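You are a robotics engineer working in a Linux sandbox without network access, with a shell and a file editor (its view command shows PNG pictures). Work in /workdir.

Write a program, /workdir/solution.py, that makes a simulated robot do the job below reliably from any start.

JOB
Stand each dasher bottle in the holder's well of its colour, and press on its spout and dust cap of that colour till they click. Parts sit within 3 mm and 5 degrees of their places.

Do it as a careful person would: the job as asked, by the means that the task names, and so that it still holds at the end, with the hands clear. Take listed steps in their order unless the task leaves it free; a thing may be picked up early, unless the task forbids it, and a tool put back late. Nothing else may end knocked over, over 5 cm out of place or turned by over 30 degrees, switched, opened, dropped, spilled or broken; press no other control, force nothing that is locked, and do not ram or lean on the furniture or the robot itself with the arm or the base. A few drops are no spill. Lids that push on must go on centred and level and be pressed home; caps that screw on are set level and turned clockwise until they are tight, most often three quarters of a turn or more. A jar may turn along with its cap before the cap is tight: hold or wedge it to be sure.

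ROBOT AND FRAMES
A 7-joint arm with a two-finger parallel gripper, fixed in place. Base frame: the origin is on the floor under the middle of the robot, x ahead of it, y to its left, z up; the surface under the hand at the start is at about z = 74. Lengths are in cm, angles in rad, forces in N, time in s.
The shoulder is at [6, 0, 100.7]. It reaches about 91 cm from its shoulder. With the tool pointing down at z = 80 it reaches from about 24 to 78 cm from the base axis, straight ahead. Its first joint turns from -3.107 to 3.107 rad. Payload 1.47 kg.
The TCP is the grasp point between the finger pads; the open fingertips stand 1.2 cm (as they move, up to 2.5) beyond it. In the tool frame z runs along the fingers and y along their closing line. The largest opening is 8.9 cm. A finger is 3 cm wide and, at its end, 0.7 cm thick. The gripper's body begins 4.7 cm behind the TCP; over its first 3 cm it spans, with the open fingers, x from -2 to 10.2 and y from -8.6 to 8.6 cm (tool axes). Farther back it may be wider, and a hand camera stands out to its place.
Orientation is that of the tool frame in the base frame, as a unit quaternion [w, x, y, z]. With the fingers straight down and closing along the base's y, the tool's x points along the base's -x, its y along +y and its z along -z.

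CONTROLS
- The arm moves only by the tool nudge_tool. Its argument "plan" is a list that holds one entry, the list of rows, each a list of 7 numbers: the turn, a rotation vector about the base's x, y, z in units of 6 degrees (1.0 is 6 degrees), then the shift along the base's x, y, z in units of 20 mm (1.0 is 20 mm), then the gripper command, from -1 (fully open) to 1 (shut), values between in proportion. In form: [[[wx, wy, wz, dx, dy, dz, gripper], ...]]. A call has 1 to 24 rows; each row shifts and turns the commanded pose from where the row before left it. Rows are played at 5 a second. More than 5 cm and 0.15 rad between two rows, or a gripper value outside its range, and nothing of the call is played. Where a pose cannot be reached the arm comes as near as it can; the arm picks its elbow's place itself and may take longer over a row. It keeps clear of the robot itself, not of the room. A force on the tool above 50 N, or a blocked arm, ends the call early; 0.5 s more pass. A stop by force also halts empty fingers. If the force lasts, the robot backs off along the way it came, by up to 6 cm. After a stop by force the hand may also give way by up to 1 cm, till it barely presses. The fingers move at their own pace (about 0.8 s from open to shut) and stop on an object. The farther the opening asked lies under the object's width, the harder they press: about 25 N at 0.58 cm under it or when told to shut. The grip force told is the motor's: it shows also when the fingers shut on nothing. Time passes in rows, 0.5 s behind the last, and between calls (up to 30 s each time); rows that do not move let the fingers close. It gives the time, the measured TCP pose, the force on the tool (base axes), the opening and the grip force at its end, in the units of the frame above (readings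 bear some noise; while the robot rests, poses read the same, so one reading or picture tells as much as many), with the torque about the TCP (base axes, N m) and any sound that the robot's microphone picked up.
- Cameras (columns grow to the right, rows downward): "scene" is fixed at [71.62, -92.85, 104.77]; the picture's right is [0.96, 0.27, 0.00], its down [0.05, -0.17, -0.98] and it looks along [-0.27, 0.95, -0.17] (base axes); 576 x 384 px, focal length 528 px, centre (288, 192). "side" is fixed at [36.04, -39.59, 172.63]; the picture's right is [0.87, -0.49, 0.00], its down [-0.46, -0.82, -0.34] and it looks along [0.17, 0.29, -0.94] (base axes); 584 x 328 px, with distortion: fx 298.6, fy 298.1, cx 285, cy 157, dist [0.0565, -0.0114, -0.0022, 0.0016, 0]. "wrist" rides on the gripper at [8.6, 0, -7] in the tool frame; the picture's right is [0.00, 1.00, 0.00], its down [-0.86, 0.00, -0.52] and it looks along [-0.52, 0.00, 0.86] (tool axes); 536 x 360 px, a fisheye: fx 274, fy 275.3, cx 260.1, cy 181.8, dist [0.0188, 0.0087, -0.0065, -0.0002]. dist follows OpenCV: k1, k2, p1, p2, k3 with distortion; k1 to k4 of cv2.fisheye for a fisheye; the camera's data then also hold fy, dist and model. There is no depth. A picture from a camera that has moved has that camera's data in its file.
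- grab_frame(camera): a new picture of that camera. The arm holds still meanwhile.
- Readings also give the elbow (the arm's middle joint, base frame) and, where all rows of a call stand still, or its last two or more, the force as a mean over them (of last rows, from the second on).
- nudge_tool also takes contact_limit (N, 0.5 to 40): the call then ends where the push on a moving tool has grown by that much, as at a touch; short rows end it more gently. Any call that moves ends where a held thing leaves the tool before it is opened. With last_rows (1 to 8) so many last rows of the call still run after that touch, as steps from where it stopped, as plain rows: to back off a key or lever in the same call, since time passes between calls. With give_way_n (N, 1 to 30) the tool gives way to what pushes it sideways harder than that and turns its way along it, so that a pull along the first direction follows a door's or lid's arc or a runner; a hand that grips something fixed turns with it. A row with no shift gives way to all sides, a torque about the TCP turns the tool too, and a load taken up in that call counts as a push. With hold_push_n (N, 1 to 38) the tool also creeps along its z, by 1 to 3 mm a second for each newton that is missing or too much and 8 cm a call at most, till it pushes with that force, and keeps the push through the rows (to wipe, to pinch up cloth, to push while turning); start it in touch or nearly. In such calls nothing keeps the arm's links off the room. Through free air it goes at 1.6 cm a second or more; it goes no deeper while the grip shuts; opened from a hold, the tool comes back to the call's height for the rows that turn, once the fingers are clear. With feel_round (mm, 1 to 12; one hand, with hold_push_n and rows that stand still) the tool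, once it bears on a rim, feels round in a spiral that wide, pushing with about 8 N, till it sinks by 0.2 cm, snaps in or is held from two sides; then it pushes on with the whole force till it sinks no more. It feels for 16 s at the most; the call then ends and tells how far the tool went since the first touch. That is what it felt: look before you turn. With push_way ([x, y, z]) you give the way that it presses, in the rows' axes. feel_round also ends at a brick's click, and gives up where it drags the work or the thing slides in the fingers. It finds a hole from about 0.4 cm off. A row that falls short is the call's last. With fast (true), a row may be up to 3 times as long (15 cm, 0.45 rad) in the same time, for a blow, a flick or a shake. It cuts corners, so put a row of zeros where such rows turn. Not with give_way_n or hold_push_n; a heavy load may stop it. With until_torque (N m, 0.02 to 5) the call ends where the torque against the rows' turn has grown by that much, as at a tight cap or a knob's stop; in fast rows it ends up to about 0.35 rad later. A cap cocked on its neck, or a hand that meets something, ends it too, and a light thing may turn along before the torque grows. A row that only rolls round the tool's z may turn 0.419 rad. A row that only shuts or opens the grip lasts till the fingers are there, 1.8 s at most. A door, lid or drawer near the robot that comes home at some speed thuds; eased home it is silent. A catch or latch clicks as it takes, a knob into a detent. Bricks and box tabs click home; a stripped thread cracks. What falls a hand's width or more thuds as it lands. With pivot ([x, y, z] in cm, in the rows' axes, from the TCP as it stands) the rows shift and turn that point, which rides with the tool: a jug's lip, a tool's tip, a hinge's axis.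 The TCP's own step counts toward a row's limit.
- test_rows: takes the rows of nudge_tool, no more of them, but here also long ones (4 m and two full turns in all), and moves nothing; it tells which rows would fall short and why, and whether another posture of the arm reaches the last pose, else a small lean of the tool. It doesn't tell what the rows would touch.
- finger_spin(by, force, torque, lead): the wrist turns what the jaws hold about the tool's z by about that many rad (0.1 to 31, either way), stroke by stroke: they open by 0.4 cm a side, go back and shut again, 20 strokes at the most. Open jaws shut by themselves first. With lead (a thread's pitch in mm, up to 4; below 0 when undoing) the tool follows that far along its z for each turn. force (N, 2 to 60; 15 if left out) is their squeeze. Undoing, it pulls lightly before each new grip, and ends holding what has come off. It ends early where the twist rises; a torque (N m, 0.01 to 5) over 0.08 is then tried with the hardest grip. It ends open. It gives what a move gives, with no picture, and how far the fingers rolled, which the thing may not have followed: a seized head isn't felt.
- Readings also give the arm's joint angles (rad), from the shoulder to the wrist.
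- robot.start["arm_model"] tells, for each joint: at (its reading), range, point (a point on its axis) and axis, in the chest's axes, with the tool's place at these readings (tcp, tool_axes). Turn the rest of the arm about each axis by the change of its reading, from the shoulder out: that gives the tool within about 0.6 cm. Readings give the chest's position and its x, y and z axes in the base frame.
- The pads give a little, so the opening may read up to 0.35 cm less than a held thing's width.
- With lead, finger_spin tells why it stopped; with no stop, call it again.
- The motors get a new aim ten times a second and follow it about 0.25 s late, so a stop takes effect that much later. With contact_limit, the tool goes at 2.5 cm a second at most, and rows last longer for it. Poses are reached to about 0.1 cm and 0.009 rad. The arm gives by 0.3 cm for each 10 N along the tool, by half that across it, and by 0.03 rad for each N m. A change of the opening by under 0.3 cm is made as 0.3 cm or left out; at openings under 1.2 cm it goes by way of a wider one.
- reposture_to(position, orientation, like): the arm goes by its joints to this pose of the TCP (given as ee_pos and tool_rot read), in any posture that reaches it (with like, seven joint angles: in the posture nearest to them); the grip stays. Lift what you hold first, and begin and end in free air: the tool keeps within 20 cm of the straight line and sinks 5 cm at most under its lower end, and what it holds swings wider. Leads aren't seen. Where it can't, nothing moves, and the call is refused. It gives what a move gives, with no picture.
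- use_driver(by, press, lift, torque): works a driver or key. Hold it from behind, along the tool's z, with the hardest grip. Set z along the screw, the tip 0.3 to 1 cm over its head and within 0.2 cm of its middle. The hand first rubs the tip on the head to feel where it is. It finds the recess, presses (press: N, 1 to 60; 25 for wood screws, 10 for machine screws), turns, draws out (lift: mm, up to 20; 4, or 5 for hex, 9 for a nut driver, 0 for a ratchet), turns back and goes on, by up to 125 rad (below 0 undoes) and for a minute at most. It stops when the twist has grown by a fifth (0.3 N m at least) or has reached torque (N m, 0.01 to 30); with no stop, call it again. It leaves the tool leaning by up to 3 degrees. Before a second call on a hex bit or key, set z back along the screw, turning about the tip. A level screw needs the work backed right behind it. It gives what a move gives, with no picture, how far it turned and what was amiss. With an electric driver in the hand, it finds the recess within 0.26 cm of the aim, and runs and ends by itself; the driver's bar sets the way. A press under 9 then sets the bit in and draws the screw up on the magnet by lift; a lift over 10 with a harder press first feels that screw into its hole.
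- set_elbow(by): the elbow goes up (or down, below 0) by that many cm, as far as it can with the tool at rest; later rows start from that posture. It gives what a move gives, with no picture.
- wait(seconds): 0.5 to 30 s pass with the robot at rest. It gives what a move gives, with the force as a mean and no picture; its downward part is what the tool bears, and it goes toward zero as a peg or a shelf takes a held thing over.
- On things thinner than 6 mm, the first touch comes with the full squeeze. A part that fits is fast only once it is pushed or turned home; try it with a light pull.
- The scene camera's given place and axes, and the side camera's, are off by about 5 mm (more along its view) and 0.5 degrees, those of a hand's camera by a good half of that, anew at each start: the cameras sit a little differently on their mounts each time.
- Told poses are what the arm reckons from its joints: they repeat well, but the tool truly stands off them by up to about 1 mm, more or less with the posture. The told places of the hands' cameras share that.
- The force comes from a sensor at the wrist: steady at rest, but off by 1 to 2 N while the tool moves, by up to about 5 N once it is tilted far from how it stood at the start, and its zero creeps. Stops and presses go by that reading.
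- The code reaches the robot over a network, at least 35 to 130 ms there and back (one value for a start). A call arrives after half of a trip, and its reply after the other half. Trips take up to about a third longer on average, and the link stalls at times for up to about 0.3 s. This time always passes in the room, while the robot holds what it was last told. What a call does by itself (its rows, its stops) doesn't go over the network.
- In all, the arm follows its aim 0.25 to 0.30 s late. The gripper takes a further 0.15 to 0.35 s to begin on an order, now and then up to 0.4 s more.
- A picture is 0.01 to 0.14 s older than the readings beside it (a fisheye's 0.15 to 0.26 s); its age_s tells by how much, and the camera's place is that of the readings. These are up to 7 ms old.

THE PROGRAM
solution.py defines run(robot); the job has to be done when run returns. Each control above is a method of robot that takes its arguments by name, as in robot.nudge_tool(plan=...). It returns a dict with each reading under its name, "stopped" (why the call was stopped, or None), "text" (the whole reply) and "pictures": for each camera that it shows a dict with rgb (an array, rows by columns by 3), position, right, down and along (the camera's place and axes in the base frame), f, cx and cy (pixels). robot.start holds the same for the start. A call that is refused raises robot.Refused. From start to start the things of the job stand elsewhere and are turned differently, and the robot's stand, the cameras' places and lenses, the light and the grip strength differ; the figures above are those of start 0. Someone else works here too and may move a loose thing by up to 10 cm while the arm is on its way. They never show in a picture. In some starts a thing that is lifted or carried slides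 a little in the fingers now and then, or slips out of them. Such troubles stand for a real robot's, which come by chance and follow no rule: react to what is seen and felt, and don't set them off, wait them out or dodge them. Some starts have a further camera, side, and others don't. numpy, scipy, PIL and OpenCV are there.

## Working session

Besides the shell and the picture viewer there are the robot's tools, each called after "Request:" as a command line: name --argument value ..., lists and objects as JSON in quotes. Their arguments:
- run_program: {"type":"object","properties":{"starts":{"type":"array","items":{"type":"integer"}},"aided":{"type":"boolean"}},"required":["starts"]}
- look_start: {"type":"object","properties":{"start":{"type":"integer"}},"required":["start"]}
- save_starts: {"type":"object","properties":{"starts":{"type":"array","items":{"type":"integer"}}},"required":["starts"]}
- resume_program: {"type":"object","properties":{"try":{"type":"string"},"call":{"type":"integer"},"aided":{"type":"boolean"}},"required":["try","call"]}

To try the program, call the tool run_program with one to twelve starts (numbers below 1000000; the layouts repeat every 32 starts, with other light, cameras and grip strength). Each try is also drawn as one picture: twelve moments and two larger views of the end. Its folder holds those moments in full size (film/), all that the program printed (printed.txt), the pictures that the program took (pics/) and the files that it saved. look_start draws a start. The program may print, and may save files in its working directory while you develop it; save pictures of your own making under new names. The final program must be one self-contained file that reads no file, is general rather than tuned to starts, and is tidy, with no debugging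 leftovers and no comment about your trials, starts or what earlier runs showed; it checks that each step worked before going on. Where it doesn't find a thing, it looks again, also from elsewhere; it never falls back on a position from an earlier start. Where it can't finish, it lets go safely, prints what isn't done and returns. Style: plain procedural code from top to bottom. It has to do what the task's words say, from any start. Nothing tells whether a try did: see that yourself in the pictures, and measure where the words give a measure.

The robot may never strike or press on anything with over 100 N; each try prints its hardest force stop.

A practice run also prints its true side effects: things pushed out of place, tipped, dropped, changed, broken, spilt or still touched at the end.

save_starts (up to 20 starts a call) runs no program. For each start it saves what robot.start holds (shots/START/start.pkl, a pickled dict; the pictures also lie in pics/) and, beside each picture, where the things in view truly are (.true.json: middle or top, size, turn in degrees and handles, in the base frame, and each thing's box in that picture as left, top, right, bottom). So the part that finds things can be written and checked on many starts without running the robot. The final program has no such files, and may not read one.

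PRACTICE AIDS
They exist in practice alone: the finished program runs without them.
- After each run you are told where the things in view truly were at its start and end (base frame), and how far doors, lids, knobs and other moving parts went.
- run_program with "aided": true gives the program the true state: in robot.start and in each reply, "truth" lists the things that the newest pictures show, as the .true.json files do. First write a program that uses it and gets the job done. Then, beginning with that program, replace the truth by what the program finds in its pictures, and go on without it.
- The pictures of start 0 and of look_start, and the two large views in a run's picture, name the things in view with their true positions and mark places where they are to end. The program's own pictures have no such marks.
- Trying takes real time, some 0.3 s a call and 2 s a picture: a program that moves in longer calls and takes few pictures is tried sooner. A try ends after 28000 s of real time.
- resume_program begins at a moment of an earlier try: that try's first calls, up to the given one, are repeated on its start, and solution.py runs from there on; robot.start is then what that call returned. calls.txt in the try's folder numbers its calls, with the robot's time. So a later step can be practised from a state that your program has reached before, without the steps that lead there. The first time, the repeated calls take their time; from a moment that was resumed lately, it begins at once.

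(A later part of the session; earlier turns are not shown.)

```bash
cd /workdir; cat src/p1.py src/p2.py
```

```text
"""Stands five dasher bottles in their wells and presses on their spouts and dust caps.

Lengths are in cm, in the base frame. A thing is a body of revolution, placed by the middle of its lower end
(base) and its axis. A pose is a pair of the TCP's position and the tool's rotation matrix.
"""
from functools import lru_cache
from itertools import product
from types import SimpleNamespace

import cv2
import numpy as np
from scipy.optimize import least_squares
from scipy.spatial.transform import Rotation

UP = np.array([0.0, 0.0, 1.0])
TABLE = 74.0
COLOURS = ["red", "yellow", "green", "blue", "purple"]
TINTS = np.float32([[1, -0.75, -0.25], [0.3, 0.7, -1], [-0.6, 1, -0.4], [-0.8, -0.2, 1], [0.2, -1, 0.8]])

# Sections of each kind of thing: lower and upper height, lower and upper radius, and what it is made of.
PLASTIC, GLASS, RUBBER, STEEL = range(4)
SECTIONS = {
    "bottle": [(0, 7.0, 2.2, 2.2, GLASS), (7.0, 8.6, 2.2, 1.17, GLASS), (8.6, 10.5, 1.17, 1.17, GLASS)],
    "spout": [(1.6, 3.0, 1.3, 1.3, PLASTIC), (0, 1.6, 0.78, 0.8, RUBBER), (3.0, 6.1, 0.36, 0.17, STEEL)],
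    "dust cap": [(0, 3.6, 0.95, 0.68, PLASTIC)],
}
LENGTH = {"bottle": 10.5, "spout": 6.1, "dust cap": 3.6}
MIDDLE = {"bottle": 3.5, "spout": 2.3, "dust cap": 1.8}
LYING_HEIGHT = {"bottle": 2.2, "spout": 1.3, "dust cap": 0.82}
LYING_DIP = {"bottle": 0.0, "spout": 0.0, "dust cap": 0.072}
TOP_HEIGHT = {"spout": 2.6, "dust cap": 3.0}
TOP_PLAY = {"spout": 1.0, "dust cap": 1.7}
GOES_ON = {"spout": "bottle", "dust cap": "spout"}
SEAT_HEIGHT = {"spout": 8.9, "dust cap": 3.0}
RIM_HEIGHT = {"bottle": 2.6, "spout": 1.6, "dust cap": 2.9}
ENTERED_HEIGHT = {"bottle": 1.3, "spout": 1.05, "dust cap": 1.7}
LEAST_MATCH = {"bottle": 0.3, "spout": 0.36, "dust cap": 0.42}

# Grips across a thing: the angle of the fingers from its axis, the height of the fingertips on it and its width there.
GRIPS = {
    "bottle": [(0, 8.65, 2.3), (15, 8.75, 2.3), (30, 8.9, 2.3), (60, 4.7, 4.4)],
    "spout": [(0, 1.75, 2.6), (15, 2.1, 2.6), (30, 1.9, 2.6), (50, 2.3, 2.6), (60, 2.4, 2.6), (75, 2.5, 2.6),
              (90, 2.3, 2.6), (105, 2.3, 2.6), (120, 2.3, 2.6), (130, 2.3, 2.6),
              (0, 3.4, 0.65), (15, 3.6, 0.65), (30, 3.9, 0.65)],
    "dust cap": [(0, 0.7, 1.75), (15, 0.9, 1.75), (30, 1.1, 1.7), (50, 1.45, 1.6), (60, 1.55, 1.6), (75, 1.7, 1.7),
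                 (90, 1.8, 1.8), (105, 1.9, 1.8), (120, 2.1, 1.8), (130, 2.2, 1.8)],
}
# Pinches on a lying thing: the place along it, the width gripped, its angle to the pads, and a cost.
PINCHES = {
    "bottle": [(3.5, 4.4, 0, 0.8), (9.5, 2.3, 0, 0.8)],
    "spout": [(2.3, 2.6, 0, 0.8), (0.9, 1.6, 0, 0.8), (3.9, 0.6, 0, 1.3), (3.05, 6.1, 90, 1.3), (4.9, 0.55, 0, 1.8),
              (2.3, 1.4, 90, 2.0), (2.3, 2.6, 20, 2.2), (2.3, 2.6, -20, 2.2)],
    "dust cap": [(0.6, 1.8, 0, 0.8), (3.0, 1.55, 0, 0.8), (1.8, 3.6, 90, 0.8), (1.8, 3.6, 78, 1.2),
                 (1.8, 3.6, 102, 1.2), (1.6, 1.7, 20, 2.2), (1.6, 1.7, -20, 2.2)],
}
GRIP_DEPTH = {"bottle": 1.2, "spout": 1.1, "dust cap": 0.62}
DIRECT_COST = 4.5
# Offsets from the aim at which to feel for a seat, along the pads and across them. Each is tried to both sides.
TAPS = [(0.38, 0), (0.19, 0.33), (0.19, -0.33), (0.19, 0.11), (0.19, -0.11), (0, 0.22),
        (0.76, 0), (0.57, 0.33), (0.57, -0.33), (0, 0.66), (1.14, 0)]

WELL_PITCH = 6.8
WELL_FLOOR = 1.0
WELL_RADIUS = 2.35
RING_RADII = (2.47, 3.11)
HOLDER_HALF = np.array([17.0, 3.75, 1.8])
BLOCK_HALF = np.array([12.0, 2.25, 1.3])
BOARD_LEAN = np.radians(27)
# Places to look from: along the row of wells, behind it and above the table, and the hand's turn there.
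LOOKOUTS = [(-13, -11, 40, 0.7), (-13, 8, 42, 0), (2, 0, 38, -1.2), (17, 8, 42, 0), (15, -11, 40, 0.8)]

SHOULDER = np.array([6.0, 0.0, 100.7])
UPPER_ARM = np.array([5.25, 0.0, 29.3])
FOREARM = np.array([-7.75, 0.0, 34.25])
HAND = np.array([-7.6, 0.0, 24.69])
FLANGE = np.diag([-1.0, -1.0, 1.0])
JOINT_RANGE = np.array([[-3.0, -2.0, -3.0, 0.5, -3.0, -1.6, -3.0], [3.0, 2.0, 3.0, 3.0, 3.0, 3.0, 3.0]])
EASY_RANGE = np.array([[-2.9, -1.2, -1.6, 0.55, -1.8, -1.4, -2.9], [2.9, 1.9, 1.6, 2.9, 1.8, 2.7, 2.9]])
CAMERA = np.array([8.6, 0.0, -7.0])
VIEW_TILT = np.radians(23)
FULL_OPENING = 8.88

# Boxes round the gripper's body, its side box, the wrist, the camera and its strut: ranges of the tool's x, y and z.
HAND_BOXES = [(-2.2, 2.2, -5, 5, -7.5, -4.6), (-3.6, 3.6, -5.2, 5.2, -17, -7.5), (-5.6, -3.3, -2.5, 2.5, -11.7, -8.1),
              (-3.8, 3.8, -3.8, 3.8, -24, -17), (7.6, 10.5, -1.4, 1.4, -9.7, -6.6), (3.5, 8, -1, 1, -12.5, -9)]


# ---------------------------------------------------------------- geometry

def norm(v):
    return np.linalg.norm(v, axis=-1)


def unit(v):
    return v / (norm(v)[..., None] + 1e-12)


def ramp(x, zero, one):
    return np.clip((x - zero) / (one - zero), 0, 1)


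def wrap(angle):
    return (angle + np.pi) % (2 * np.pi) - np.pi


def bearing(v):
    return np.arctan2(v[1], v[0])


def rot_z(angle):
    c, s, o = np.cos(angle), np.sin(angle), np.zeros_like(angle)
    return np.stack([c, -s, o, s, c, o, o, o, o + 1], -1).reshape(np.shape(angle) + (3, 3))


def rot_y(angle):
    c, s, o = np.cos(angle), np.sin(angle), np.zeros_like(angle)
    return np.stack([c, o, s, o, o + 1, o, -s, o, c], -1).reshape(np.shape(angle) + (3, 3))


def rot_about(vector):
    return Rotation.from_rotvec(vector).as_matrix()


def tool_frame(heading, tilt):
    """The tool with its camera on the side of `heading`, its fingers tilted from straight down to that side."""
    return rot_z(heading) @ rot_y(-tilt) @ np.diag([1.0, -1.0, -1.0])


def raised(pose, by):
    return pose[0] + by * UP, pose[1]


def name_of(thing):
    return f"{thing.colour} {thing.kind}"


def middle(thing):
    return thing.base + MIDDLE[thing.kind] * thing.axis


def forward(q):
    """TCP, tool rotation, elbow and wrist for joint angles."""
    rot = rot_z(q[..., 0]) @ rot_y(q[..., 1]) @ rot_z(q[..., 2])
    elbow = SHOULDER + rot @ UPPER_ARM
    rot = rot @ rot_y(q[..., 3])
    wrist = elbow + rot @ FOREARM
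    rot = rot @ rot_z(q[..., 4]) @ rot_y(q[..., 5])
    return wrist + rot @ HAND, rot @ rot_z(q[..., 6]) @ FLANGE, elbow, wrist


def strain(q):
    """How far postures are from an easy one: elbow up, wrist untwisted, arm neither folded nor stretched."""
    return (q[..., 2] ** 2 + 0.2 * q[..., 4] ** 2 + 0.02 * q[..., 6] ** 2 + 2 * ramp(q[..., 3], 2.55, 2.9)
            + ramp(q[..., 3], 0.9, 0.55) + ramp(q[..., 1], -0.6, -1.1) + ramp(q[..., 5], -0.9, -1.4)
            + 0.5 * ramp(abs(q[..., 6]), 2.5, 2.9))


def unlikeness(q, other):
    """How far postures are apart. The first and third joints stand nearly in line, so that mainly their sum counts."""
    d = q - other
    return np.hypot(d[..., 0] + d[..., 2], norm(d[..., 1:] * [1, 0.3, 1, 1, 1, 1]))


def posture(pose, near=None):
    """The easiest joint angles for a pose (or those nearest to `near`), or None if it is out of reach."""
    low, high = EASY_RANGE if near is None else JOINT_RANGE
    q7 = np.linspace(low[6], high[6], 500)
    rot6 = pose[1] @ FLANGE @ rot_z(-q7)
    span = pose[0] - rot6 @ HAND - SHOULDER
    bend = (norm(span) ** 2 - UPPER_ARM @ UPPER_ARM - FOREARM @ FOREARM) / (2 * norm(UPPER_ARM) * norm(FOREARM))
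    q4 = np.arctan2(*UPPER_ARM[::2]) - np.arctan2(*FOREARM[::2]) + np.arccos(np.clip(bend, -1, 1))
    in_forearm = rot_y(-q4) @ UPPER_ARM + FOREARM
    in_hand = np.einsum("nji,nj->ni", rot6, span)
    sine = -in_hand[:, 1] / in_forearm[:, 0]
    twist = np.arcsin(np.clip(sine, -1, 1))
    found = []
    for q5 in (twist, wrap(np.pi - twist)):
        q6 = wrap(np.arctan2(in_forearm[:, 0] * np.cos(q5), in_forearm[:, 2])
                  - np.arctan2(in_hand[:, 0], in_hand[:, 2]))
        m = rot6 @ rot_y(-q6) @ rot_z(-q5) @ rot_y(-q4)
        for s in (1, -1):
            q1, q3 = np.arctan2(s * m[:, 1, 2], s * m[:, 0, 2]), np.arctan2(s * m[:, 2, 1], -s * m[:, 2, 0])
            found.append(np.stack([q1, s * np.arccos(np.clip(m[:, 2, 2], -1, 1)), q3, q4, q5, q6, q7], 1))
    q = np.concatenate(found)[np.tile((abs(bend) < 1) & (abs(sine) < 1), 4)]
    q += np.outer(q[:, 2] * (abs(q[:, 1]) < 0.02), [1, 0, -1, 0, 0, 0, 0])
    q = q[((q >= low) & (q <= high)).all(1)]
    if len(q):
        return q[np.argmin(strain(q) if near is None else unlikeness(q, near) + 0.1 * strain(q))]
    return None


def fingertip(opening):
    """How far the fingertips stand beyond the TCP."""
    return np.sqrt(30.25 - (opening / 2 - 0.9) ** 2) - 3


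def box_surface(x0, x1, y0, y1, z0, z1):
    ticks = [np.linspace(a, b, int((b - a) / 2) + 2) for a, b in ((x0, x1), (y0, y1), (z0, z1))]
    grid = np.stack(np.meshgrid(*ticks), -1).reshape(-1, 3)
    return grid[((grid == (x0, y0, z0)) | (grid == (x1, y1, z1))).any(1)]


@lru_cache(maxsize=64)
def hand_points(opening):
    """Points on the hand in the tool frame, and the gap that each is to keep."""
    profile = [(0, 0), (0.7, 0), (0.7, 1.0), (1.3, 1.3), (1.35, 2.5), (1.4, 3.7),
               (2.6, 4.8), (3.8, 5.9), (4.8, 7), (4.6, 8.5)]
    fingers = np.array([(x, side * (opening / 2 + out), fingertip(opening) - back)
                        for out, back in profile for x in np.linspace(-1.5, 1.5, 5) for side in (1, -1)])
    points = np.concatenate([fingers] + [box_surface(*box) for box in HAND_BOXES])
    return points, 0.1 + 0.7 * ramp(fingertip(opening) - points[:, 2], 2, 8)


def thing_points(kind, base, axis):
    """Points on the surface of a thing."""
    across = unit(np.cross(axis, [0.3, 0.9, 0.1]))
    rim = np.array([rot_about(axis * a) @ across for a in np.arange(8) * np.pi / 4])
    return np.concatenate([base + (h0 + t * (h1 - h0)) * axis + (r0 + t * (r1 - r0)) * rim
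                           for h0, h1, r0, r1, _ in SECTIONS[kind] for t in (0, 0.5, 1)])


def box_distance(box, points):
    over = abs((points - box.centre) @ box.frame) - box.half
    return norm(np.maximum(over, 0)) + np.minimum(over.max(-1), 0)


def thing_distance(thing, points):
    height = (points - thing.base) @ thing.axis
    radius = norm(points - thing.base - height[..., None] * thing.axis)
    gaps = []
    for h0, h1, r0, r1, _ in SECTIONS[thing.kind]:
        out, over = radius - np.interp(height, (h0, h1), (r0, r1)), abs(height - (h0 + h1) / 2) - (h1 - h0) / 2
        gaps.append(np.hypot(np.maximum(out, 0), np.maximum(over, 0)) + np.minimum(np.maximum(out, over), 0))
    return np.min(gaps, 0)


def distance(job, points, things):
    """Distance of points from the robot's column, the fittings on the table and the given things."""
    gaps = np.hypot(norm(points[..., :2] - SHOULDER[:2]), np.maximum(points[..., 2] - 106, 0)) - 9
    for box in job.fittings.values():
        gaps = np.minimum(gaps, box_distance(box, points))
    for thing in things:
        close = norm(points - middle(thing)) < np.minimum(gaps, 9) + 0.7 * LENGTH[thing.kind]
        if close.any():
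            gaps[close] = np.minimum(gaps[close], thing_distance(thing, points[close]))
    return gaps


def located(job, but=None):
    return [t for t in job.things if t.base is not None and t is not but]


def by_holder(job, along, behind, height):
    """The point that far along the row of wells, behind it and above the table."""
    return np.array([*job.place[:2], TABLE + height]) + rot_z(job.place[3]) @ [along, behind, 0]


def well_floor(job, colour):
    return by_holder(job, (COLOURS.index(colour) - 2) * WELL_PITCH, 0, WELL_FLOOR)


def nearest_well(job, point):
    return min((well_floor(job, colour) for colour in COLOURS), key=lambda floor: norm(floor - point))


def ground_under(job, point):
    """The height of the table, or of the top of the holder or the block if the point is over one of them."""
    for name, box in job.fittings.items():
        if name != "board" and box_distance(box, np.append(point[:2], box.centre[2])) < -0.5:
            return box.centre[2] + box.half[2]
    return TABLE


def arm_gap(job, q, things):
    """The least gap between the forearm or the wrist and the table, its fittings or the given things."""
    tcp, rot, elbow, wrist = forward(q)
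    forearm, housing = np.linspace(elbow, wrist, 7), 5 * unit(np.cross(rot[..., 2], wrist - tcp))
    spots = np.concatenate([forearm, forearm[-2:] + housing, forearm[-2:] - housing, [tcp - 25 * rot[..., 2]]])
    return min(spots[..., 2].min() - TABLE, distance(job, spots, things).min()) - 4.6


def edge_risk(job, points):
    """How much less than 20 cm of table there is round each point."""
    if job.table is None:
        return np.zeros(len(points))
    return np.array([max(0, 20 - cv2.pointPolygonTest(job.table, (float(x), float(y)), True)) for x, y, _ in points])


# ---------------------------------------------------------------- motion

def note(job, reply):
    """Keeps the readings of a reply."""
    job.reading = reply
    job.pose = np.array(reply["ee_pos"], float), Rotation.from_quat(np.roll(reply["tool_rot"], -1)).as_matrix()
    job.clicked |= any(word in str(reply.get("heard")) for word in ("snap", "click"))
    if job.held and reply["opening"] < 0.45 * job.hold.width:
        dbg('SLIPPED OUT', job.held.colour, job.held.kind)  #DBG
        print(f"The {name_of(job.held)} slipped out of the fingers.")
        job.held = None
    return reply


def move(job, *poses, step=3.0, **guard):
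    """Moves the tool straight from pose to pose, `step` cm a row at most. Tells whether it went all the way."""
    rows = []
    for last, pose in zip((job.aim, *poses), poses):
        shift, turn = pose[0] - last[0], Rotation.from_matrix(pose[1] @ last[1].T).as_rotvec()
        count = int(max(1, np.ceil(norm(shift) / step), np.ceil(norm(turn) / 0.14)))
        rows += [[*(turn / count / np.radians(6)).tolist(), *(shift / count / 2).tolist(), job.grip]] * count
    for done in range(0, len(rows), 24):
        reply = note(job, job.robot.nudge_tool(plan=[rows[done:done + 24]], **guard))
        if reply["stopped"] or any(key.startswith("out of reach") for key in reply):
            job.aim = job.pose
            return False
    job.aim = poses[-1]
    return True


def set_opening(job, opening):
    job.grip = float(np.clip(1 - 2 * opening / FULL_OPENING, -1, 1))
    note(job, job.robot.nudge_tool(plan=[[[0.0] * 6 + [job.grip]]]))


def swing_is_free(job, q0, q1):
    """Whether the empty hand and the arm stay clear as the joints turn from q0 to q1."""
    q = np.linspace(q0, q1, 40)
    tcp, rot, _, _ = forward(q)
    points = tcp[:, None] + hand_points(round(job.reading["opening"], 1))[0][::3] @ rot.transpose(0, 2, 1)
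    return (points[..., 2].min() > job.floor and arm_gap(job, q, located(job)) > 3
            and distance(job, points, located(job)).min() > 3)


def swing(job, pose):
    """Takes the empty hand to a pose in the easiest posture: up as far as needed, across by the joints, and down."""
    start, joints = job.aim, np.array(job.reading["joint angles"])
    for rise, drop in sorted(product((0, 3, 6, 9, 12, 16, 21, 27), repeat=2), key=lambda pair: sum(pair) + max(pair)):
        q0, q1 = posture(raised(start, rise), joints) if rise else joints, posture(raised(pose, drop))
        if q0 is None or q1 is None or unlikeness(q0, joints) > 0.6 + rise / 20 or not swing_is_free(job, q0, q1):
            continue
        dbg('travel', pose[0], 'rise', rise, 'drop', drop, joints, q1)  #DBG
        if rise and not move(job, raised(start, rise)):
            return False
        try:
            note(job, job.robot.reposture_to(position=raised(pose, drop)[0].tolist(), like=q1.tolist(),
                                             orientation=np.roll(Rotation.from_matrix(pose[1]).as_quat(), 1).tolist()))
        except job.robot.Refused:
            dbg('REFUSED', joints, '->', q1, level=0)  #DBG
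            return False
        job.aim = job.pose if job.reading["stopped"] else raised(pose, drop)
        return not job.reading["stopped"] and (not drop or move(job, pose, step=2))
    return False


def clear_heights(job, cloud, floor):
    """By how much each set of points has to be raised to pass over the floor and everything on the table."""
    lifts = np.maximum(0, floor - cloud[..., 2].min(1))
    low = np.arange(len(cloud))
    while len(low) and lifts.max() < 35:
        low = low[distance(job, cloud[low] + lifts[low, None, None] * UP, located(job)).min(1) < 2.2]
        lifts[low] += 1
    return lifts


def arm_follows(job, joints, poses):
    for pose in poses[1::2]:
        before, joints = joints, posture(pose, joints)
        if joints is None or unlikeness(joints, before) > 1 or arm_gap(job, joints, located(job)) < 1.5:
            return False
    return True


def route(job, start, joints, pose):
    """Poses from `start` to `pose`, or above it, that take hand and load no higher than they must go; or None."""
    goal = posture(pose)
    if goal is None:
        return None
    count = int(max(norm(pose[0] - start[0]) / 1.5, abs(goal - joints).max() / 0.11)) + 3
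    t = np.linspace(0, 1, count)
    arc, rots, _, _ = forward(np.linspace(joints, goal, count))
    points, floor = hand_points(round(job.reading["opening"], 1))[0][::3], job.floor
    if job.held:
        points = np.concatenate([points, thing_points(job.held.kind, job.hold.base, job.hold.axis)])
        floor = TABLE + 4.5 if len(located(job)) == len(job.things) - 1 else floor
        axes = rots @ job.hold.axis
        if min(axes[0, 2], axes[-1, 2]) > 0.99:
            rots = rot_about(np.cross(axes, UP)) @ rots
    rots[0], rots[-1] = start[1], pose[1]
    bow = np.outer(np.sin(np.pi * t), unit(np.cross(UP, pose[0] - start[0])))
    routes = []
    for detour in (0 * bow, 5 * bow, -5 * bow, 10 * bow, -10 * bow, arc - np.linspace(arc[0], arc[-1], count)):
        line = np.linspace(start[0], pose[0], count) + detour
        line[1:-1, 2] = min(start[0][2], pose[0][2])
        heights = line[:, 2] + clear_heights(job, line[:, None] + points @ rots.transpose(0, 2, 1), floor)
        heights = (heights - 1.5 * np.maximum(abs(t - t[:, None]) * (count - 1) - 1, 0)).max(1)
        line[:, 2] = np.minimum(np.maximum.accumulate(heights), np.maximum.accumulate(heights[::-1])[::-1])
        cost = line[:, 2].mean() + 0.1 * norm(detour).max() + 0.4 * edge_risk(job, line).mean()
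        routes.append((cost, list(zip(line, rots))))
    return next((poses for _, poses in sorted(routes, key=lambda r: r[0]) if arm_follows(job, joints, poses)), None)


def travel(job, pose):
    """Goes to a pose: the empty hand by the joints if it can, a load along a low route."""
    if not job.held and swing(job, pose):
        return True
    poses = route(job, job.aim, np.array(job.reading["joint angles"]), pose)
    dbg('route', pose[0], 'NO ROUTE' if poses is None else (len(poses), np.array([p[0][2] for p in poses[::4]]).round()), level=int(poses is not None))  #DBG
    if poses is None or not move(job, *poses, step=2.2):
        return False
    return poses[-1][0][2] < pose[0][2] + 0.1 or move(job, pose, step=0.5, contact_limit=5)
```

```bash
cd /workdir; cat src/p3.py
```

```text
# ---------------------------------------------------------------- pictures

def colour_maps(rgb):
    """How much each pixel has of each of the five colours, how dark it is, how like wood and how much of an edge."""
    image = cv2.GaussianBlur(rgb.astype(np.float32) / 255, (0, 0), 0.7)
    hue, sat, val = cv2.split(cv2.cvtColor(image, cv2.COLOR_RGB2HSV))
    wood = (hue > 18) & (hue < 48) & (sat > 0.22) & (sat < 0.65) & (val > 0.3)
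    wood_hue, wood_sat = (np.median(hue[wood]), np.median(sat[wood])) if wood.sum() > 2000 else (32, 0.42)
    red = (hue + 180) % 360 - 180
    yellow = np.minimum(hue - wood_hue, 20) / 12 + (sat - wood_sat - 0.13) / 0.3
    maps = [ramp(red, 0.65 * wood_hue, 0.25 * wood_hue) * ramp(red, -30, -18) * ramp(sat, 0.2, 0.4),
            ramp(yellow, 0.45, 1.15) * ramp(hue, 85, 70) * ramp(hue - wood_hue, -4, 0) * ramp(sat, 0.15, 0.3),
            ramp(hue, 65, 100) * ramp(hue, 175, 160) * ramp(sat, 0.12, 0.3),
            ramp(hue, 185, 200) * ramp(hue, 250, 238) * ramp(sat, 0.15, 0.35),
            ramp(hue, 245, 260) * ramp(hue, 340, 320) * ramp(sat, 0.17, 0.35)]
    maps = {name: np.float32(m * ramp(sat * val, 0.03, 0.07)) for name, m in zip(COLOURS, maps)}
    light = np.log(image + np.float32(0.08))
    maps["dark"] = -light.mean(2)
    maps.update({name + " glass": 1.2 * light @ tint + 0.8 * maps["dark"] for name, tint in zip(COLOURS, TINTS)})
    maps["wood"] = np.float32(ramp(abs(hue - wood_hue), 14, 8) * ramp(sat / wood_sat, 0.5, 0.75) * ramp(val, 0.1, 0.2))
    maps["edge"] = np.minimum(np.hypot(*np.gradient(light, axis=(0, 1))).max(2) * 8, 1)
    return maps


def aim_camera(pic, correction):
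    pic.position = pic.told[0] + pic.told[1] @ correction[:3]
    pic.axes = pic.told[1] @ rot_about(correction[3:])


def project(pic, points):
    d = (points - pic.position) @ pic.axes
    off = np.hypot(d[..., 0], d[..., 1]) + 1e-9
    angle = np.minimum(np.arctan2(off, d[..., 2]), 1.5)
    a2, k = angle * angle, pic.dist
    bent = angle * (1 + a2 * (k[0] + a2 * (k[1] + a2 * (k[2] + a2 * k[3]))))
    return pic.centre + pic.focal * d[..., :2] * (bent / off)[..., None]


def sample(image, pixels):
    return cv2.remap(image, np.float32(pixels), None, cv2.INTER_LINEAR)


def paint(image, pic, points, value, grow=1):
    """Fills the outline of a convex body."""
    hull = cv2.convexHull(np.int32(np.round(project(pic, points))))
    cv2.fillConvexPoly(image, hull, value)
    cv2.polylines(image, [hull], True, value, grow)


def mount(pic, correction):
    """Sets a picture's camera place (the told one, corrected in the camera's axes) and masks the fingers in it."""
    aim_camera(pic, correction)
    pic.free = np.pad(np.ones(np.array(pic.rgb.shape[:2]) - 8, np.float32), 4)
    tip = fingertip(pic.opening)
    for side, (thickness, near, far) in product((1, -1), ((1.3, 0, 3.8), (3.5, 3, 7))):
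        inner, outer = sorted(side * (pic.opening / 2 + np.array([0.1, thickness])))
        finger = box_surface(-1.55, 1.55, inner, outer, tip - far, tip - near)
        paint(pic.free, pic, pic.pose[0] + finger @ pic.pose[1].T, 0)


def unpack(frame, pose, opening, correction):
    axes = Rotation.from_matrix(np.stack([frame["right"], frame["down"], frame["along"]], 1)).as_matrix()
    pic = SimpleNamespace(told=(np.array(frame["position"]), axes), pose=pose, opening=opening, dist=frame["dist"],
                          centre=np.array([frame["cx"], frame["cy"]]), focal=np.array([frame["f"], frame["fy"]]),
                          rgb=frame["rgb"], maps=colour_maps(frame["rgb"]))
    mount(pic, correction)
    return pic


def take_picture(job):
    note(job, job.robot.wait(seconds=0.6))
    frame = job.robot.grab_frame(camera="wrist")["pictures"]["wrist"]
    return unpack(frame, job.pose, job.reading["opening"], job.correction)


def view_pose(eye, target, heading):
    """The pose that puts the camera at `eye`, with `target` in the part of the picture that the fingers leave free."""
    sight = unit(target - eye)
    turn = np.cross(-UP, sight)
    rot = rot_about(unit(turn) * np.arccos(-sight[2])) @ tool_frame(heading, VIEW_TILT)
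    return eye - rot @ CAMERA, rot


def look_from(job, eye, target, turn=0.0):
    """A picture of `target` from `eye`, or from as near to it as the arm gets; None if it gets to no such place."""
    inward = unit((SHOULDER - eye) * [1, 1, 0])
    for back, share in ((0, 1), (0, 0.5), (0, 0), (5, 0), (-5, 0), (10, 0), (-10, 0), (16, 0), (24, 0)):
        pose = view_pose(eye + back * inward, target, bearing(-inward) + share * turn)
        q = posture(pose)
        if q is None or strain(q) > 1.5:
            continue
        points = pose[0] + hand_points(FULL_OPENING)[0] @ pose[1].T
        if distance(job, points, located(job)).min() > 2.5 and travel(job, pose):
            if job.grip > -1:
                set_opening(job, FULL_OPENING)
            return take_picture(job)
    return None


def plan_grid(origin, frame, half, step):
    """Points of a level grid round `origin`, with columns along the frame's x and rows along its y."""
    x, y = np.meshgrid(*[np.arange(-h, h + step / 2, step) for h in half])
    return origin + np.stack([x, y, 0 * x], -1) @ frame.T


def plan_view(views, name, grid):
    """The mean over the views (pictures with their masks) of one map, as it falls on a grid of points."""
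    total, weight = 0, 0.3
    for pic, mask in views:
        pixels = project(pic, grid)
        seen = sample(mask, pixels)
        total, weight = total + seen * sample(pic.maps[name], pixels), weight + seen
    return total / weight


def edge_offsets(image, pixels, normals, reach):
    """How far along each normal the nearest strong fall of the image lies, and how large that fall is."""
    t = np.arange(-reach - 1.5, reach + 1.6, 0.5)
    values = sample(image, pixels[:, None] + normals[:, None] * t[:, None])
    falls, t = values[:, :-4] - values[:, 4:], t[2:-2]
    best = (falls * np.exp(-0.5 * (t / (reach + 0.5)) ** 2)).argmax(1)
    size = falls[np.arange(len(best)), best]
    weights = np.clip(falls - 0.5 * size[:, None], 0, None) * (abs(t - t[best, None]) <= 2)
    return weights @ t / (weights.sum(1) + 1e-9), size


# ---------------------------------------------------------------- finding the holder, block, board and table

def spot_row(pics, names, grid, radius, pitch):
    """How well five rings in a row show in the named maps, and the row's centre and heading."""
    step = norm(grid[0, 1] - grid[0, 0])
    off = abs(norm(plan_grid(np.zeros(3), np.eye(3), [step * np.ceil(radius / step + 4)] * 2, step)) - radius) / step
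    kernel = np.float32((off < 1) / (off < 1).sum() - (abs(off - 3) < 1) / (abs(off - 3) < 1).sum())
    views = [(pic, pic.free) for pic in pics]
    rings = {name: np.sqrt(np.clip(cv2.filter2D(plan_view(views, name, grid), -1, kernel), 0, 1))
             for name in set(names)}
    best = (-1, None)
    for heading in np.radians(np.arange(0, 360, 1.0)):
        along = rot_z(heading)[:2, 0] * pitch / step
        total = sum(np.roll(rings[name], np.int32(np.round((2 - i) * along)), (1, 0))
                    for i, name in enumerate(names)) / 5
        if total.max() > best[0]:
            best = (total.max(), np.append(grid.reshape(-1, 3)[total.argmax()], heading))
    return best


def ring_points(place, grow=0.0):
    """Points on the inner and outer edges of the rings, and +1 for outer ones, -1 for inner ones."""
    well, outer, angle = [a.ravel() for a in np.meshgrid(np.arange(-2, 3), [0, 1], np.arange(32) * np.pi / 16)]
    radius = np.take(RING_RADII, outer) + grow
    local = np.stack([well * WELL_PITCH + radius * np.cos(angle), radius * np.sin(angle), 0 * angle], 1)
    return place[:3] + local @ rot_z(place[3]).T, 2 * outer - 1


def fit_rings(pics, place, correction):
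    """Fits the holder's place (x, y, z, heading) and the camera's mount to the rings' edges in the pictures."""
    def misses(x, edges):
        for pic in pics:
            aim_camera(pic, x[3:])
        points = ring_points(np.insert(x[:3], 2, place[2]))[0]
        gaps = [((project(pic, points[ok]) - pixels) * normals).sum(1)
                for pic, (ok, pixels, normals) in zip(pics, edges)]
        return np.concatenate(gaps + [x[3:6] / 0.2, x[6:] / 0.005])

    for reach in (4, 3, 2, 1.5, 1.5):
        edges = []
        points, sides = ring_points(place)
        for pic in pics:
            mount(pic, correction)
            pixels = project(pic, points)
            outward = project(pic, ring_points(place, 0.1)[0]) - pixels
            normals = unit(outward) * sides[:, None]
            brightness = cv2.GaussianBlur(np.float32(pic.rgb.max(2)), (0, 0), 0.6)
            offsets, size = edge_offsets(brightness, pixels, normals, reach)
            ok = (size > 20) & (norm(outward) > 0.35) & (sample(pic.free, pixels[None])[0] > 0.99)
            edges.append((ok, (pixels + normals * offsets[:, None])[ok], normals[ok]))
        guess = [*place[[0, 1, 3]], *correction]
        x = least_squares(misses, guess, loss="cauchy", f_scale=0.5, x_scale="jac", args=(edges,)).x
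        place, correction = np.insert(x[:3], 2, place[2]), x[3:]
    for pic in pics:
        mount(pic, correction)
    return place, correction


def standing_box(place, half):
    return SimpleNamespace(centre=np.array([place[0], place[1], TABLE + half[2]]), frame=rot_z(place[3]), half=half)


def leaning_board(foot, heading):
    """The room that the leaflet's board takes, from a point on its foot line."""
    frame = rot_z(heading) @ rot_about([-BOARD_LEAN, 0, 0])
    return SimpleNamespace(centre=foot + frame @ [0, 15, 10], frame=frame, half=np.array([40, 15, 20.5]))


def find_holder(job):
    """Looks round from high up until the coloured rings show."""
    pics = []
    for heading in np.radians([0, 45, 22, -40, 85, -20, 65]):
        eye = rot_z(heading) @ [48, 0, TABLE + 52]
        pics += filter(None, [look_from(job, eye, eye - 52 * UP)])
        if len(pics) >= 2:
            grid = plan_grid(np.array([35, 10, TABLE + 2 * HOLDER_HALF[2]]), np.eye(3), (60, 80), 0.4)
            match, job.place = spot_row(pics, COLOURS, grid, np.mean(RING_RADII), WELL_PITCH)
            dbg('holder', match, job.place)  #DBG
            if match > 0.4:
                return True
    return False


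def find_block(job, pics):
    grid = plan_grid(by_holder(job, 0, -4, 2 * BLOCK_HALF[2]), np.eye(3), (32, 32), 0.2)
    match, place = spot_row(pics, ["edge"] * 5, grid, 0.88, 4.8)
    dbg('block', match, place)  #DBG
    if match > 0.25:
        job.fittings["block"] = standing_box(place, BLOCK_HALF)


def find_board(job, pics):
    """Finds the line behind the holder at which the wood ends."""
    best = -1
    for heading in job.place[3] + np.radians(np.arange(-8, 9)):
        grid = plan_grid(by_holder(job, 5, 26, 0), rot_z(heading), (13, 10), 0.25)
        wood = plan_view([(pic, pic.free) for pic in pics], "wood", grid).mean(1)
        falls = wood[:-4] - wood[4:]
        if falls.max() > best:
            best = falls.max()
            job.fittings["board"] = leaning_board(grid[falls.argmax() + 1].mean(0), heading)


def find_table(job, pics):
    """Finds the outline of the table round the holder, and spots that lie well inside it."""
    grid = plan_grid(by_holder(job, 4, 4, 0), rot_z(job.place[3]), (40, 36), 0.5)
    wood = np.uint8(plan_view([(pic, pic.free) for pic in pics], "wood", grid) > 0.6)
    wood = cv2.morphologyEx(wood, cv2.MORPH_OPEN, np.ones((7, 7)))
    wood[box_distance(job.fittings["holder"], grid) < 8] = 1
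    job.table = cv2.convexHull(np.float32(grid[wood > 0][:, :2]))
    spots = grid[::5, ::5].reshape(-1, 3)
    job.spots = spots[edge_risk(job, spots) < 14]


def look_round(job, shift=0.0):
    """Pictures of the whole work place from five sides."""
    pics = []
    for along, behind, height, turn in LOOKOUTS:
        eye = by_holder(job, along + shift, behind + shift / 2, height)
        pics += filter(None, [look_from(job, eye, by_holder(job, along * 0.6 + shift, behind * 0.6, 0), turn)])
    return pics
```

```bash
cd /workdir; cat src/p4.py
```

```text
# ---------------------------------------------------------------- finding the things

def outline(kind, base, axis, pic):
    """Points of a thing's silhouette, their outward normals in the picture, and what each is made of."""
    first = unit(np.cross(axis, base - pic.position + 1e-6))
    across = np.stack([first, np.cross(first, axis)])
    parts, hulls = [], []
    for h0, h1, r0, r1, stuff in SECTIONS[kind]:
        slope, eye = (r1 - r0) / (h1 - h0), pic.position - base - h0 * axis
        angles = np.linspace(0, 2 * np.pi, int(16 + 12 * r0), endpoint=False)
        spokes = np.stack([np.cos(angles), np.sin(angles)], 1) @ across
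        grazing = r0 + slope * (eye @ axis)
        ends = [base + h0 * axis + r0 * spokes, base + h1 * axis + r1 * spokes]
        rims = [(spokes @ eye > grazing) != (eye @ axis < 0), (spokes @ eye > grazing) != (eye @ axis > h1 - h0)]
        points = [end[rim] for end, rim in zip(ends, rims)]
        tangents = [(spokes @ across[::-1].T * [1, -1] @ across)[rim] for rim in rims]
        if abs(grazing) < norm(across @ eye):
            t = np.linspace(0.1, 0.9, int(2 + 3 * (h1 - h0)))[:, None]
            for angle in bearing(across @ eye) + np.array([1, -1]) * np.arccos(grazing / norm(across @ eye)):
                spoke = np.array([np.cos(angle), np.sin(angle)]) @ across
                points.append(base + (h0 + t * (h1 - h0)) * axis + (r0 + t * (r1 - r0)) * spoke)
                tangents.append(0 * t + axis + slope * spoke)
        points, tangents = np.concatenate(points), np.concatenate(tangents)
        pixels = project(pic, points)
        normals = unit(project(pic, points + 0.01 * tangents) - pixels)[:, ::-1] * [1, -1]
        normals *= np.sign(((pixels - project(pic, base + (h0 + h1) / 2 * axis)) * normals).sum(1))[:, None]
        parts.append((points, normals, np.full(len(points), stuff), pixels + 0.7 * normals))
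        hulls.append(cv2.convexHull(np.float32(project(pic, np.concatenate(ends))))[:, 0] if stuff <= GLASS else None)
    shown = []
    for i, (points, normals, stuff, beside) in enumerate(parts):
        keep = np.ones(len(points), bool)
        for hull in (h for j, h in enumerate(hulls) if j != i and h is not None):
            side, to = np.roll(hull, -1, 0) - hull, beside[:, None] - hull
            keep &= (side[:, 0] * to[..., 1] < side[:, 1] * to[..., 0]).any(1)
        shown.append((points[keep], normals[keep], stuff[keep]))
    return [np.concatenate(column) for column in zip(*shown)]


def box_corners(box):
    return box.centre + (np.indices((2, 2, 2)).reshape(3, 8).T * 2 - 1) * box.half @ box.frame.T


def unhidden(job, pic, thing, spot=None):
    """The mask of a picture without what would be taken for the thing or, if it is at `spot`, stand before it."""
    mask = pic.free.copy()
    rim = well_floor(job, thing.colour) + 2.6 * UP + 2.8 * rot_z(np.arange(25) * np.pi / 12)[:, :, 0]
    for a, b in zip(rim, rim[1:]) if spot is None or thing.kind != "bottle" else ():
        paint(mask, pic, np.stack([c + s * (c - rim[1:].mean(0)) for c in (a, b) for s in (-0.12, 0.12)]), 0, 3)
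    for other in located(job, but=thing):
        if spot is None:
            before = other.kind == "bottle"
        else:
            before = norm((middle(other) - pic.position)[:2]) < norm((spot - pic.position)[:2])
        if before or other.colour == thing.colour:
            for section in thing_points(other.kind, other.base, other.axis).reshape(-1, 24, 3):
                paint(mask, pic, section, 0, 5)
    for box in job.fittings.values() if spot is not None else ():
        here, nearer = box_distance(box, np.stack([spot, spot + 0.1 * unit((pic.position - spot) * [1, 1, 0])]))
        if nearer < here - 0.01 and 0.3 < here < 6:
            paint(mask, pic, box_corners(box), 0, 3)
    return mask


def tube_match(views, bases, axes):
    """How much of a dark line the views show along the tubes of spouts with these bases and axes."""
    total, weight = 0, 0.3
    for pic, mask in views:
        line = bases[:, None] + axes[:, None] * np.linspace(3.6, 5.8, 8)[:, None]
        aside = 0.55 * unit(np.cross(axes, bases - pic.position))[:, None]
        left, tube, right = (sample(pic.maps["dark"], project(pic, line + k * aside)) for k in (-1, 0, 1))
        seen = sample(mask, project(pic, line))
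        total = total + (seen * ramp(tube - np.maximum(left, right), 0, 0.25)).mean(1)
        weight = weight + seen.mean(1)
    return total / weight


def fit(job, thing, base, axis, views, spread, reaches=(5, 3, 2, 1.5)):
    """Fits a thing's outline to the edges in the views (pictures with their masks).

    `spread` tells how far it may shift along and turn about the base's axes, `reaches` how far (in pixels) each round
    looks for edges. The result has the place and its match, in the main the share of the outline that lies on an edge.
    """
    arm, firmness = MIDDLE[thing.kind], np.append(spread, [0.1, 0.1] / np.sqrt(len(views))) ** -2.0
    names = thing.colour, (thing.colour + " glass" if thing.kind == "bottle" else "dark")
    centre, first_axis, change = base + arm * axis, axis, np.zeros(8)
    for reach in np.repeat(reaches, 2):
        rows = []
        for pic, mask in views:
            points, normals, stuff = outline(thing.kind, base, axis, pic)
            pixels = project(pic, points)
            by_colour, by_shade = (edge_offsets(pic.maps[name], pixels, normals, reach) for name in names)
            coloured = stuff == PLASTIC
            buried = ~coloured & (box_distance(job.fittings["holder"], points) < -0.3)
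            offset, size = np.where(coloured, by_colour, by_shade)
            axes = np.eye(3)[:, None]
            ways = np.concatenate([axes + 0 * points, np.cross(axes, points - base - arm * axis)])
            slopes = ((project(pic, points + 0.01 * ways) - pixels) * normals).sum(2) * 100
            rows.append([*slopes, coloured, ~coloured, offset, ramp(size, 0.08, 0.4), np.where(stuff == STEEL, 0.25, 1),
                         np.hypot(0.85, 0.05 * pic.focal[0] / norm(points - pic.position)),
                         (sample(mask, pixels[None])[0] > 0.99) & ~buried])
        *slopes, offsets, sharp, worth, slack, seen = np.concatenate(rows, 1)
        slopes, step, change[6:] = np.transpose(slopes), np.zeros(8), 0
        for _ in range(4):
            w = sharp * worth * seen / (1 + ((offsets - slopes @ step) / (0.4 * reach)) ** 2) ** 2
            step = np.linalg.solve(slopes.T @ (slopes * w[:, None]) + np.diag(firmness),
                                   slopes.T @ (w * offsets) - change * firmness)
        change = change + step
        axis = rot_about(change[3:6]) @ first_axis
        base = centre + change[:3] - arm * axis
    match = (sharp * worth * seen) @ np.exp(-0.5 * ((offsets - slopes @ step) / slack) ** 2) / (worth @ seen + 10)
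    if thing.kind == "spout":
        match += 0.2 * tube_match(views, base[None], axis[None])[0]
    return SimpleNamespace(kind=thing.kind, base=base, axis=axis, match=match)


def under(job, part):
    return next(t for t in job.things if t.colour == part.colour and t.kind == GOES_ON[part.kind])


def seat(job, thing):
    """Where a thing's base belongs, or None while what it goes on is not in its place."""
    if thing.kind == "bottle":
        return well_floor(job, thing.colour)
    below = under(job, thing)
    return below.base + SEAT_HEIGHT[thing.kind] * UP if below.home else None


def lying(kind, spot, heading):
    """Base and axis of a thing that lies with its middle over `spot`."""
    axis = (rot_z(heading) @ rot_y(LYING_DIP[kind]))[:, 0]
    return spot + LYING_HEIGHT[kind] * UP - MIDDLE[kind] * axis, axis


def rest_places(job, kind, spot):
    """Ways in which a thing may rest with its middle over `spot`: pairs of base and axis."""
    ground = ground_under(job, spot)
    sunk = min(ground, TABLE + WELL_FLOOR)
    places = [(np.append(spot[:2], z), UP) for z in {ground, sunk}]
    if kind == "dust cap":
        places.append((np.append(spot[:2], ground + LENGTH[kind]), -UP))
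    if kind == "bottle" and ground > TABLE:
        leans = (rot_z(np.arange(6) * np.pi / 3) @ rot_y(0.2))[:, :, 2]
        places += [(np.append(spot[:2], sunk + 4) - MIDDLE[kind] * axis, axis) for axis in leans]
    return places + [lying(kind, np.append(spot[:2], ground), heading) for heading in np.arange(12) * np.pi / 6]


def stands(thing):
    return abs(thing.axis[2]) > 0.8


def toppled(thing):
    return thing.kind == "bottle" and not stands(thing)


def in_holder(job, thing):
    return box_distance(job.fittings["holder"], middle(thing) - UP) < -0.3


def is_borne(job, thing):
    """False for a part that would hang in the air over a well, or stick in the holder's wood."""
    over_well = norm((middle(thing) - nearest_well(job, middle(thing)))[:2]) < WELL_RADIUS - 0.5
    return thing.kind == "bottle" or over_well == in_holder(job, thing)


def slide_spread(axis):
    """The spread of a thing that may slide and turn on its support."""
    return [1, 1, 0.01, 0.001, 0.001, 0.001 if abs(axis[2]) > 0.99 else 0.5]


def colour_spots(job, thing, pics, layers, size):
    """Places at which the pictures agree on seeing the thing's colour, at any of the groups of heights in `layers`."""
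    views = [(pic, unhidden(job, pic, thing)) for pic in pics]
    grid = plan_grid(by_holder(job, 8, 4, 0), rot_z(job.place[3]), (40, 34), 0.3)
    maps = [np.mean([plan_view(views, thing.colour, grid + height * UP) for height in layer], 0) for layer in layers]
    strength = np.max([cv2.GaussianBlur(m, (0, 0), size) for m in maps], 0)
    strength[box_distance(job.fittings["board"], grid) <= 0.5] = 0
    spots = []
    while len(spots) < 4 and strength.max() > 0.2:
        spots.append(grid.reshape(-1, 3)[strength.argmax()])
        strength[norm(grid - spots[-1]) < 1 + 0.8 * size] = 0
    return spots


def fit_in_well(job, thing, standing, views):
    """The fit of a spout in a well. It may have tipped over against the rim, which only its tube tells."""
    headings, tilts = (np.radians(a.ravel()) for a in np.meshgrid(np.arange(0, 360, 6), np.arange(26, 64, 3)))
    axes, floor = (rot_z(headings) @ rot_y(tilts))[:, :, 2], nearest_well(job, standing.base)
    tipped = standing
    for _ in range(2):
        bases = middle(tipped) - MIDDLE["spout"] * axes
        bases[:, 2] = floor[2] + 0.62 * np.sin(tilts)
        over_rim = bases + axes * (job.place[2] + 0.25 - bases[:, 2:]) / axes[:, 2:]
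        i = (tube_match(views, bases, axes) - (norm((over_rim - floor)[:, :2]) > WELL_RADIUS)).argmax()
        tipped = fit(job, thing, bases[i], axes[i], views, slide_spread(UP), (3, 2, 1.5))
    upright, leaning = tube_match(views, np.stack([standing.base, tipped.base]), np.stack([UP, tipped.axis]))
    dbg('tube', upright, leaning, standing.match, tipped.match, np.degrees(tilts[i]), np.degrees(headings[i]))  #DBG
    return tipped if leaning > upright + 0.1 else standing


def best_fit(job, thing, spot, pics):
    """The way of resting over `spot` that suits the pictures best."""
    def merit(f):
        unusual = stands(f) != (thing.kind == "bottle" or ground > TABLE)
        return f.match - 0.08 * unusual - 0.3 * (not is_borne(job, f))

    places, ground = rest_places(job, thing.kind, spot), ground_under(job, spot)
    spot = np.append(spot[:2], ground + LYING_HEIGHT[thing.kind])
    views = [(pic, unhidden(job, pic, thing, spot)) for pic in pics]
    views.sort(key=lambda v: norm(v[0].position - spot) - 50 * sample(v[1], project(v[0], spot[None, None]))[0, 0])
    rough = [fit(job, thing, base, axis, views[:2], slide_spread(axis), (4, 2)) for base, axis in places]
    fine = [fit(job, thing, f.base, f.axis, views, slide_spread(f.axis), (3, 2, 1.5))
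            for f in sorted(rough, key=merit)[-4:]]
    level = max(fine, key=merit)
    if thing.kind == "spout" and in_holder(job, level):
        return fit_in_well(job, thing, level, views)
    gap = distance(job, thing_points(thing.kind, level.base, level.axis), located(job, but=thing)).min()
    if len(pics) > 1 and gap < 0.3:
        propped = fit(job, thing, level.base, level.axis, views, [1, 1, 0.5, 0.2, 0.2, 0.3])
        if propped.match > level.match + 0.12 and middle(propped)[2] > middle(level)[2] - 0.2:
            return propped
    return level


def find_things(job, pics):
    """Finds all things that are not in their places yet: the bottles first, as they hide the rest."""
    loose = [t for t in job.things if not t.home]
    for thing in loose:
        thing.base = None
    for thing in (t for t in loose if t.kind == "bottle"):
        fits = [best_fit(job, thing, spot, pics) for layer in ((1, 3, 5, 7), (2.2,))
                for spot in colour_spots(job, thing, pics, [layer], 4)[:2]]
        best = max(fits, key=lambda f: f.match + 0.15 * stands(f), default=None)
        if best and best.match > LEAST_MATCH["bottle"]:
            thing.base, thing.axis = best.base, best.axis
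            thing.match = best.match  #DBG
    for colour in COLOURS:
        parts = [t for t in loose if t.colour == colour and t.kind != "bottle"]
        spots = colour_spots(job, parts[0], pics, [(1.1,), (2.4,), (3.6,), (4.8,)], 1.6) if parts else []
        fits = [[best_fit(job, part, spot, pics) for spot in spots] for part in parts]
        choices = [[None] + [f for f in row if f.match > LEAST_MATCH[f.kind]] for row in fits]
        apart = [pair for pair in product(*choices)
                 if len(pair) < 2 or None in pair or norm(middle(pair[0]) - middle(pair[1])) > 1.4]
        for part, best in zip(parts, max(apart, key=lambda pair: sum(f.match - 0.3 for f in pair if f))):
            if best:
                part.base, part.axis = best.base, best.axis
                part.match = best.match  #DBG


def check_tops(job, pics):
    """Looks for the uppermost part on each well. One that is gone counts as loose; those that lean are listed."""
    job.leaning = []
    for top in {t.colour: t for t in job.things if t.home and t.kind != "bottle"}.values():
        grid = plan_grid(top.base + TOP_HEIGHT[top.kind] * UP, np.eye(3), (5.5, 5.5), 0.15)
        strength = cv2.GaussianBlur(plan_view([(pic, pic.free) for pic in pics], top.colour, grid), (0, 0), 2.5)
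        spot = grid[strength >= 0.9 * strength.max()].mean(0)
        dbg('TOP', top.colour, top.kind, strength.max(), 'off', norm((spot - top.base)[:2]), 'err', norm(spot[:2] - DEV.truth[tname(top)]['centre'][:2]) if tname(top) in DEV.truth else '', level=int(strength.max() > 0.5 and norm((spot - top.base)[:2]) < 0.9))  #DBG
        top.home = strength.max() > 0.3
        if top.home and norm((spot - top.base)[:2]) > TOP_PLAY[top.kind]:
            job.leaning.append((top, spot))


def refit(job, thing, pic, margin):
    """Fits a thing to one picture, from where it is thought to be. A lying cap is turned round if that fits better."""
    views = [(pic, unhidden(job, pic, thing, middle(thing)))]
    places = [(thing.base, thing.axis)]
    if thing.kind == "dust cap" and not stands(thing):
        other = thing.axis * [-1, -1, 1]
        places.append((middle(thing) - MIDDLE[thing.kind] * other, other))
    fits = [fit(job, thing, base, axis, views, slide_spread(axis)) for base, axis in places]
    return fits[-1] if fits[-1].match > fits[0].match + margin else fits[0]
```

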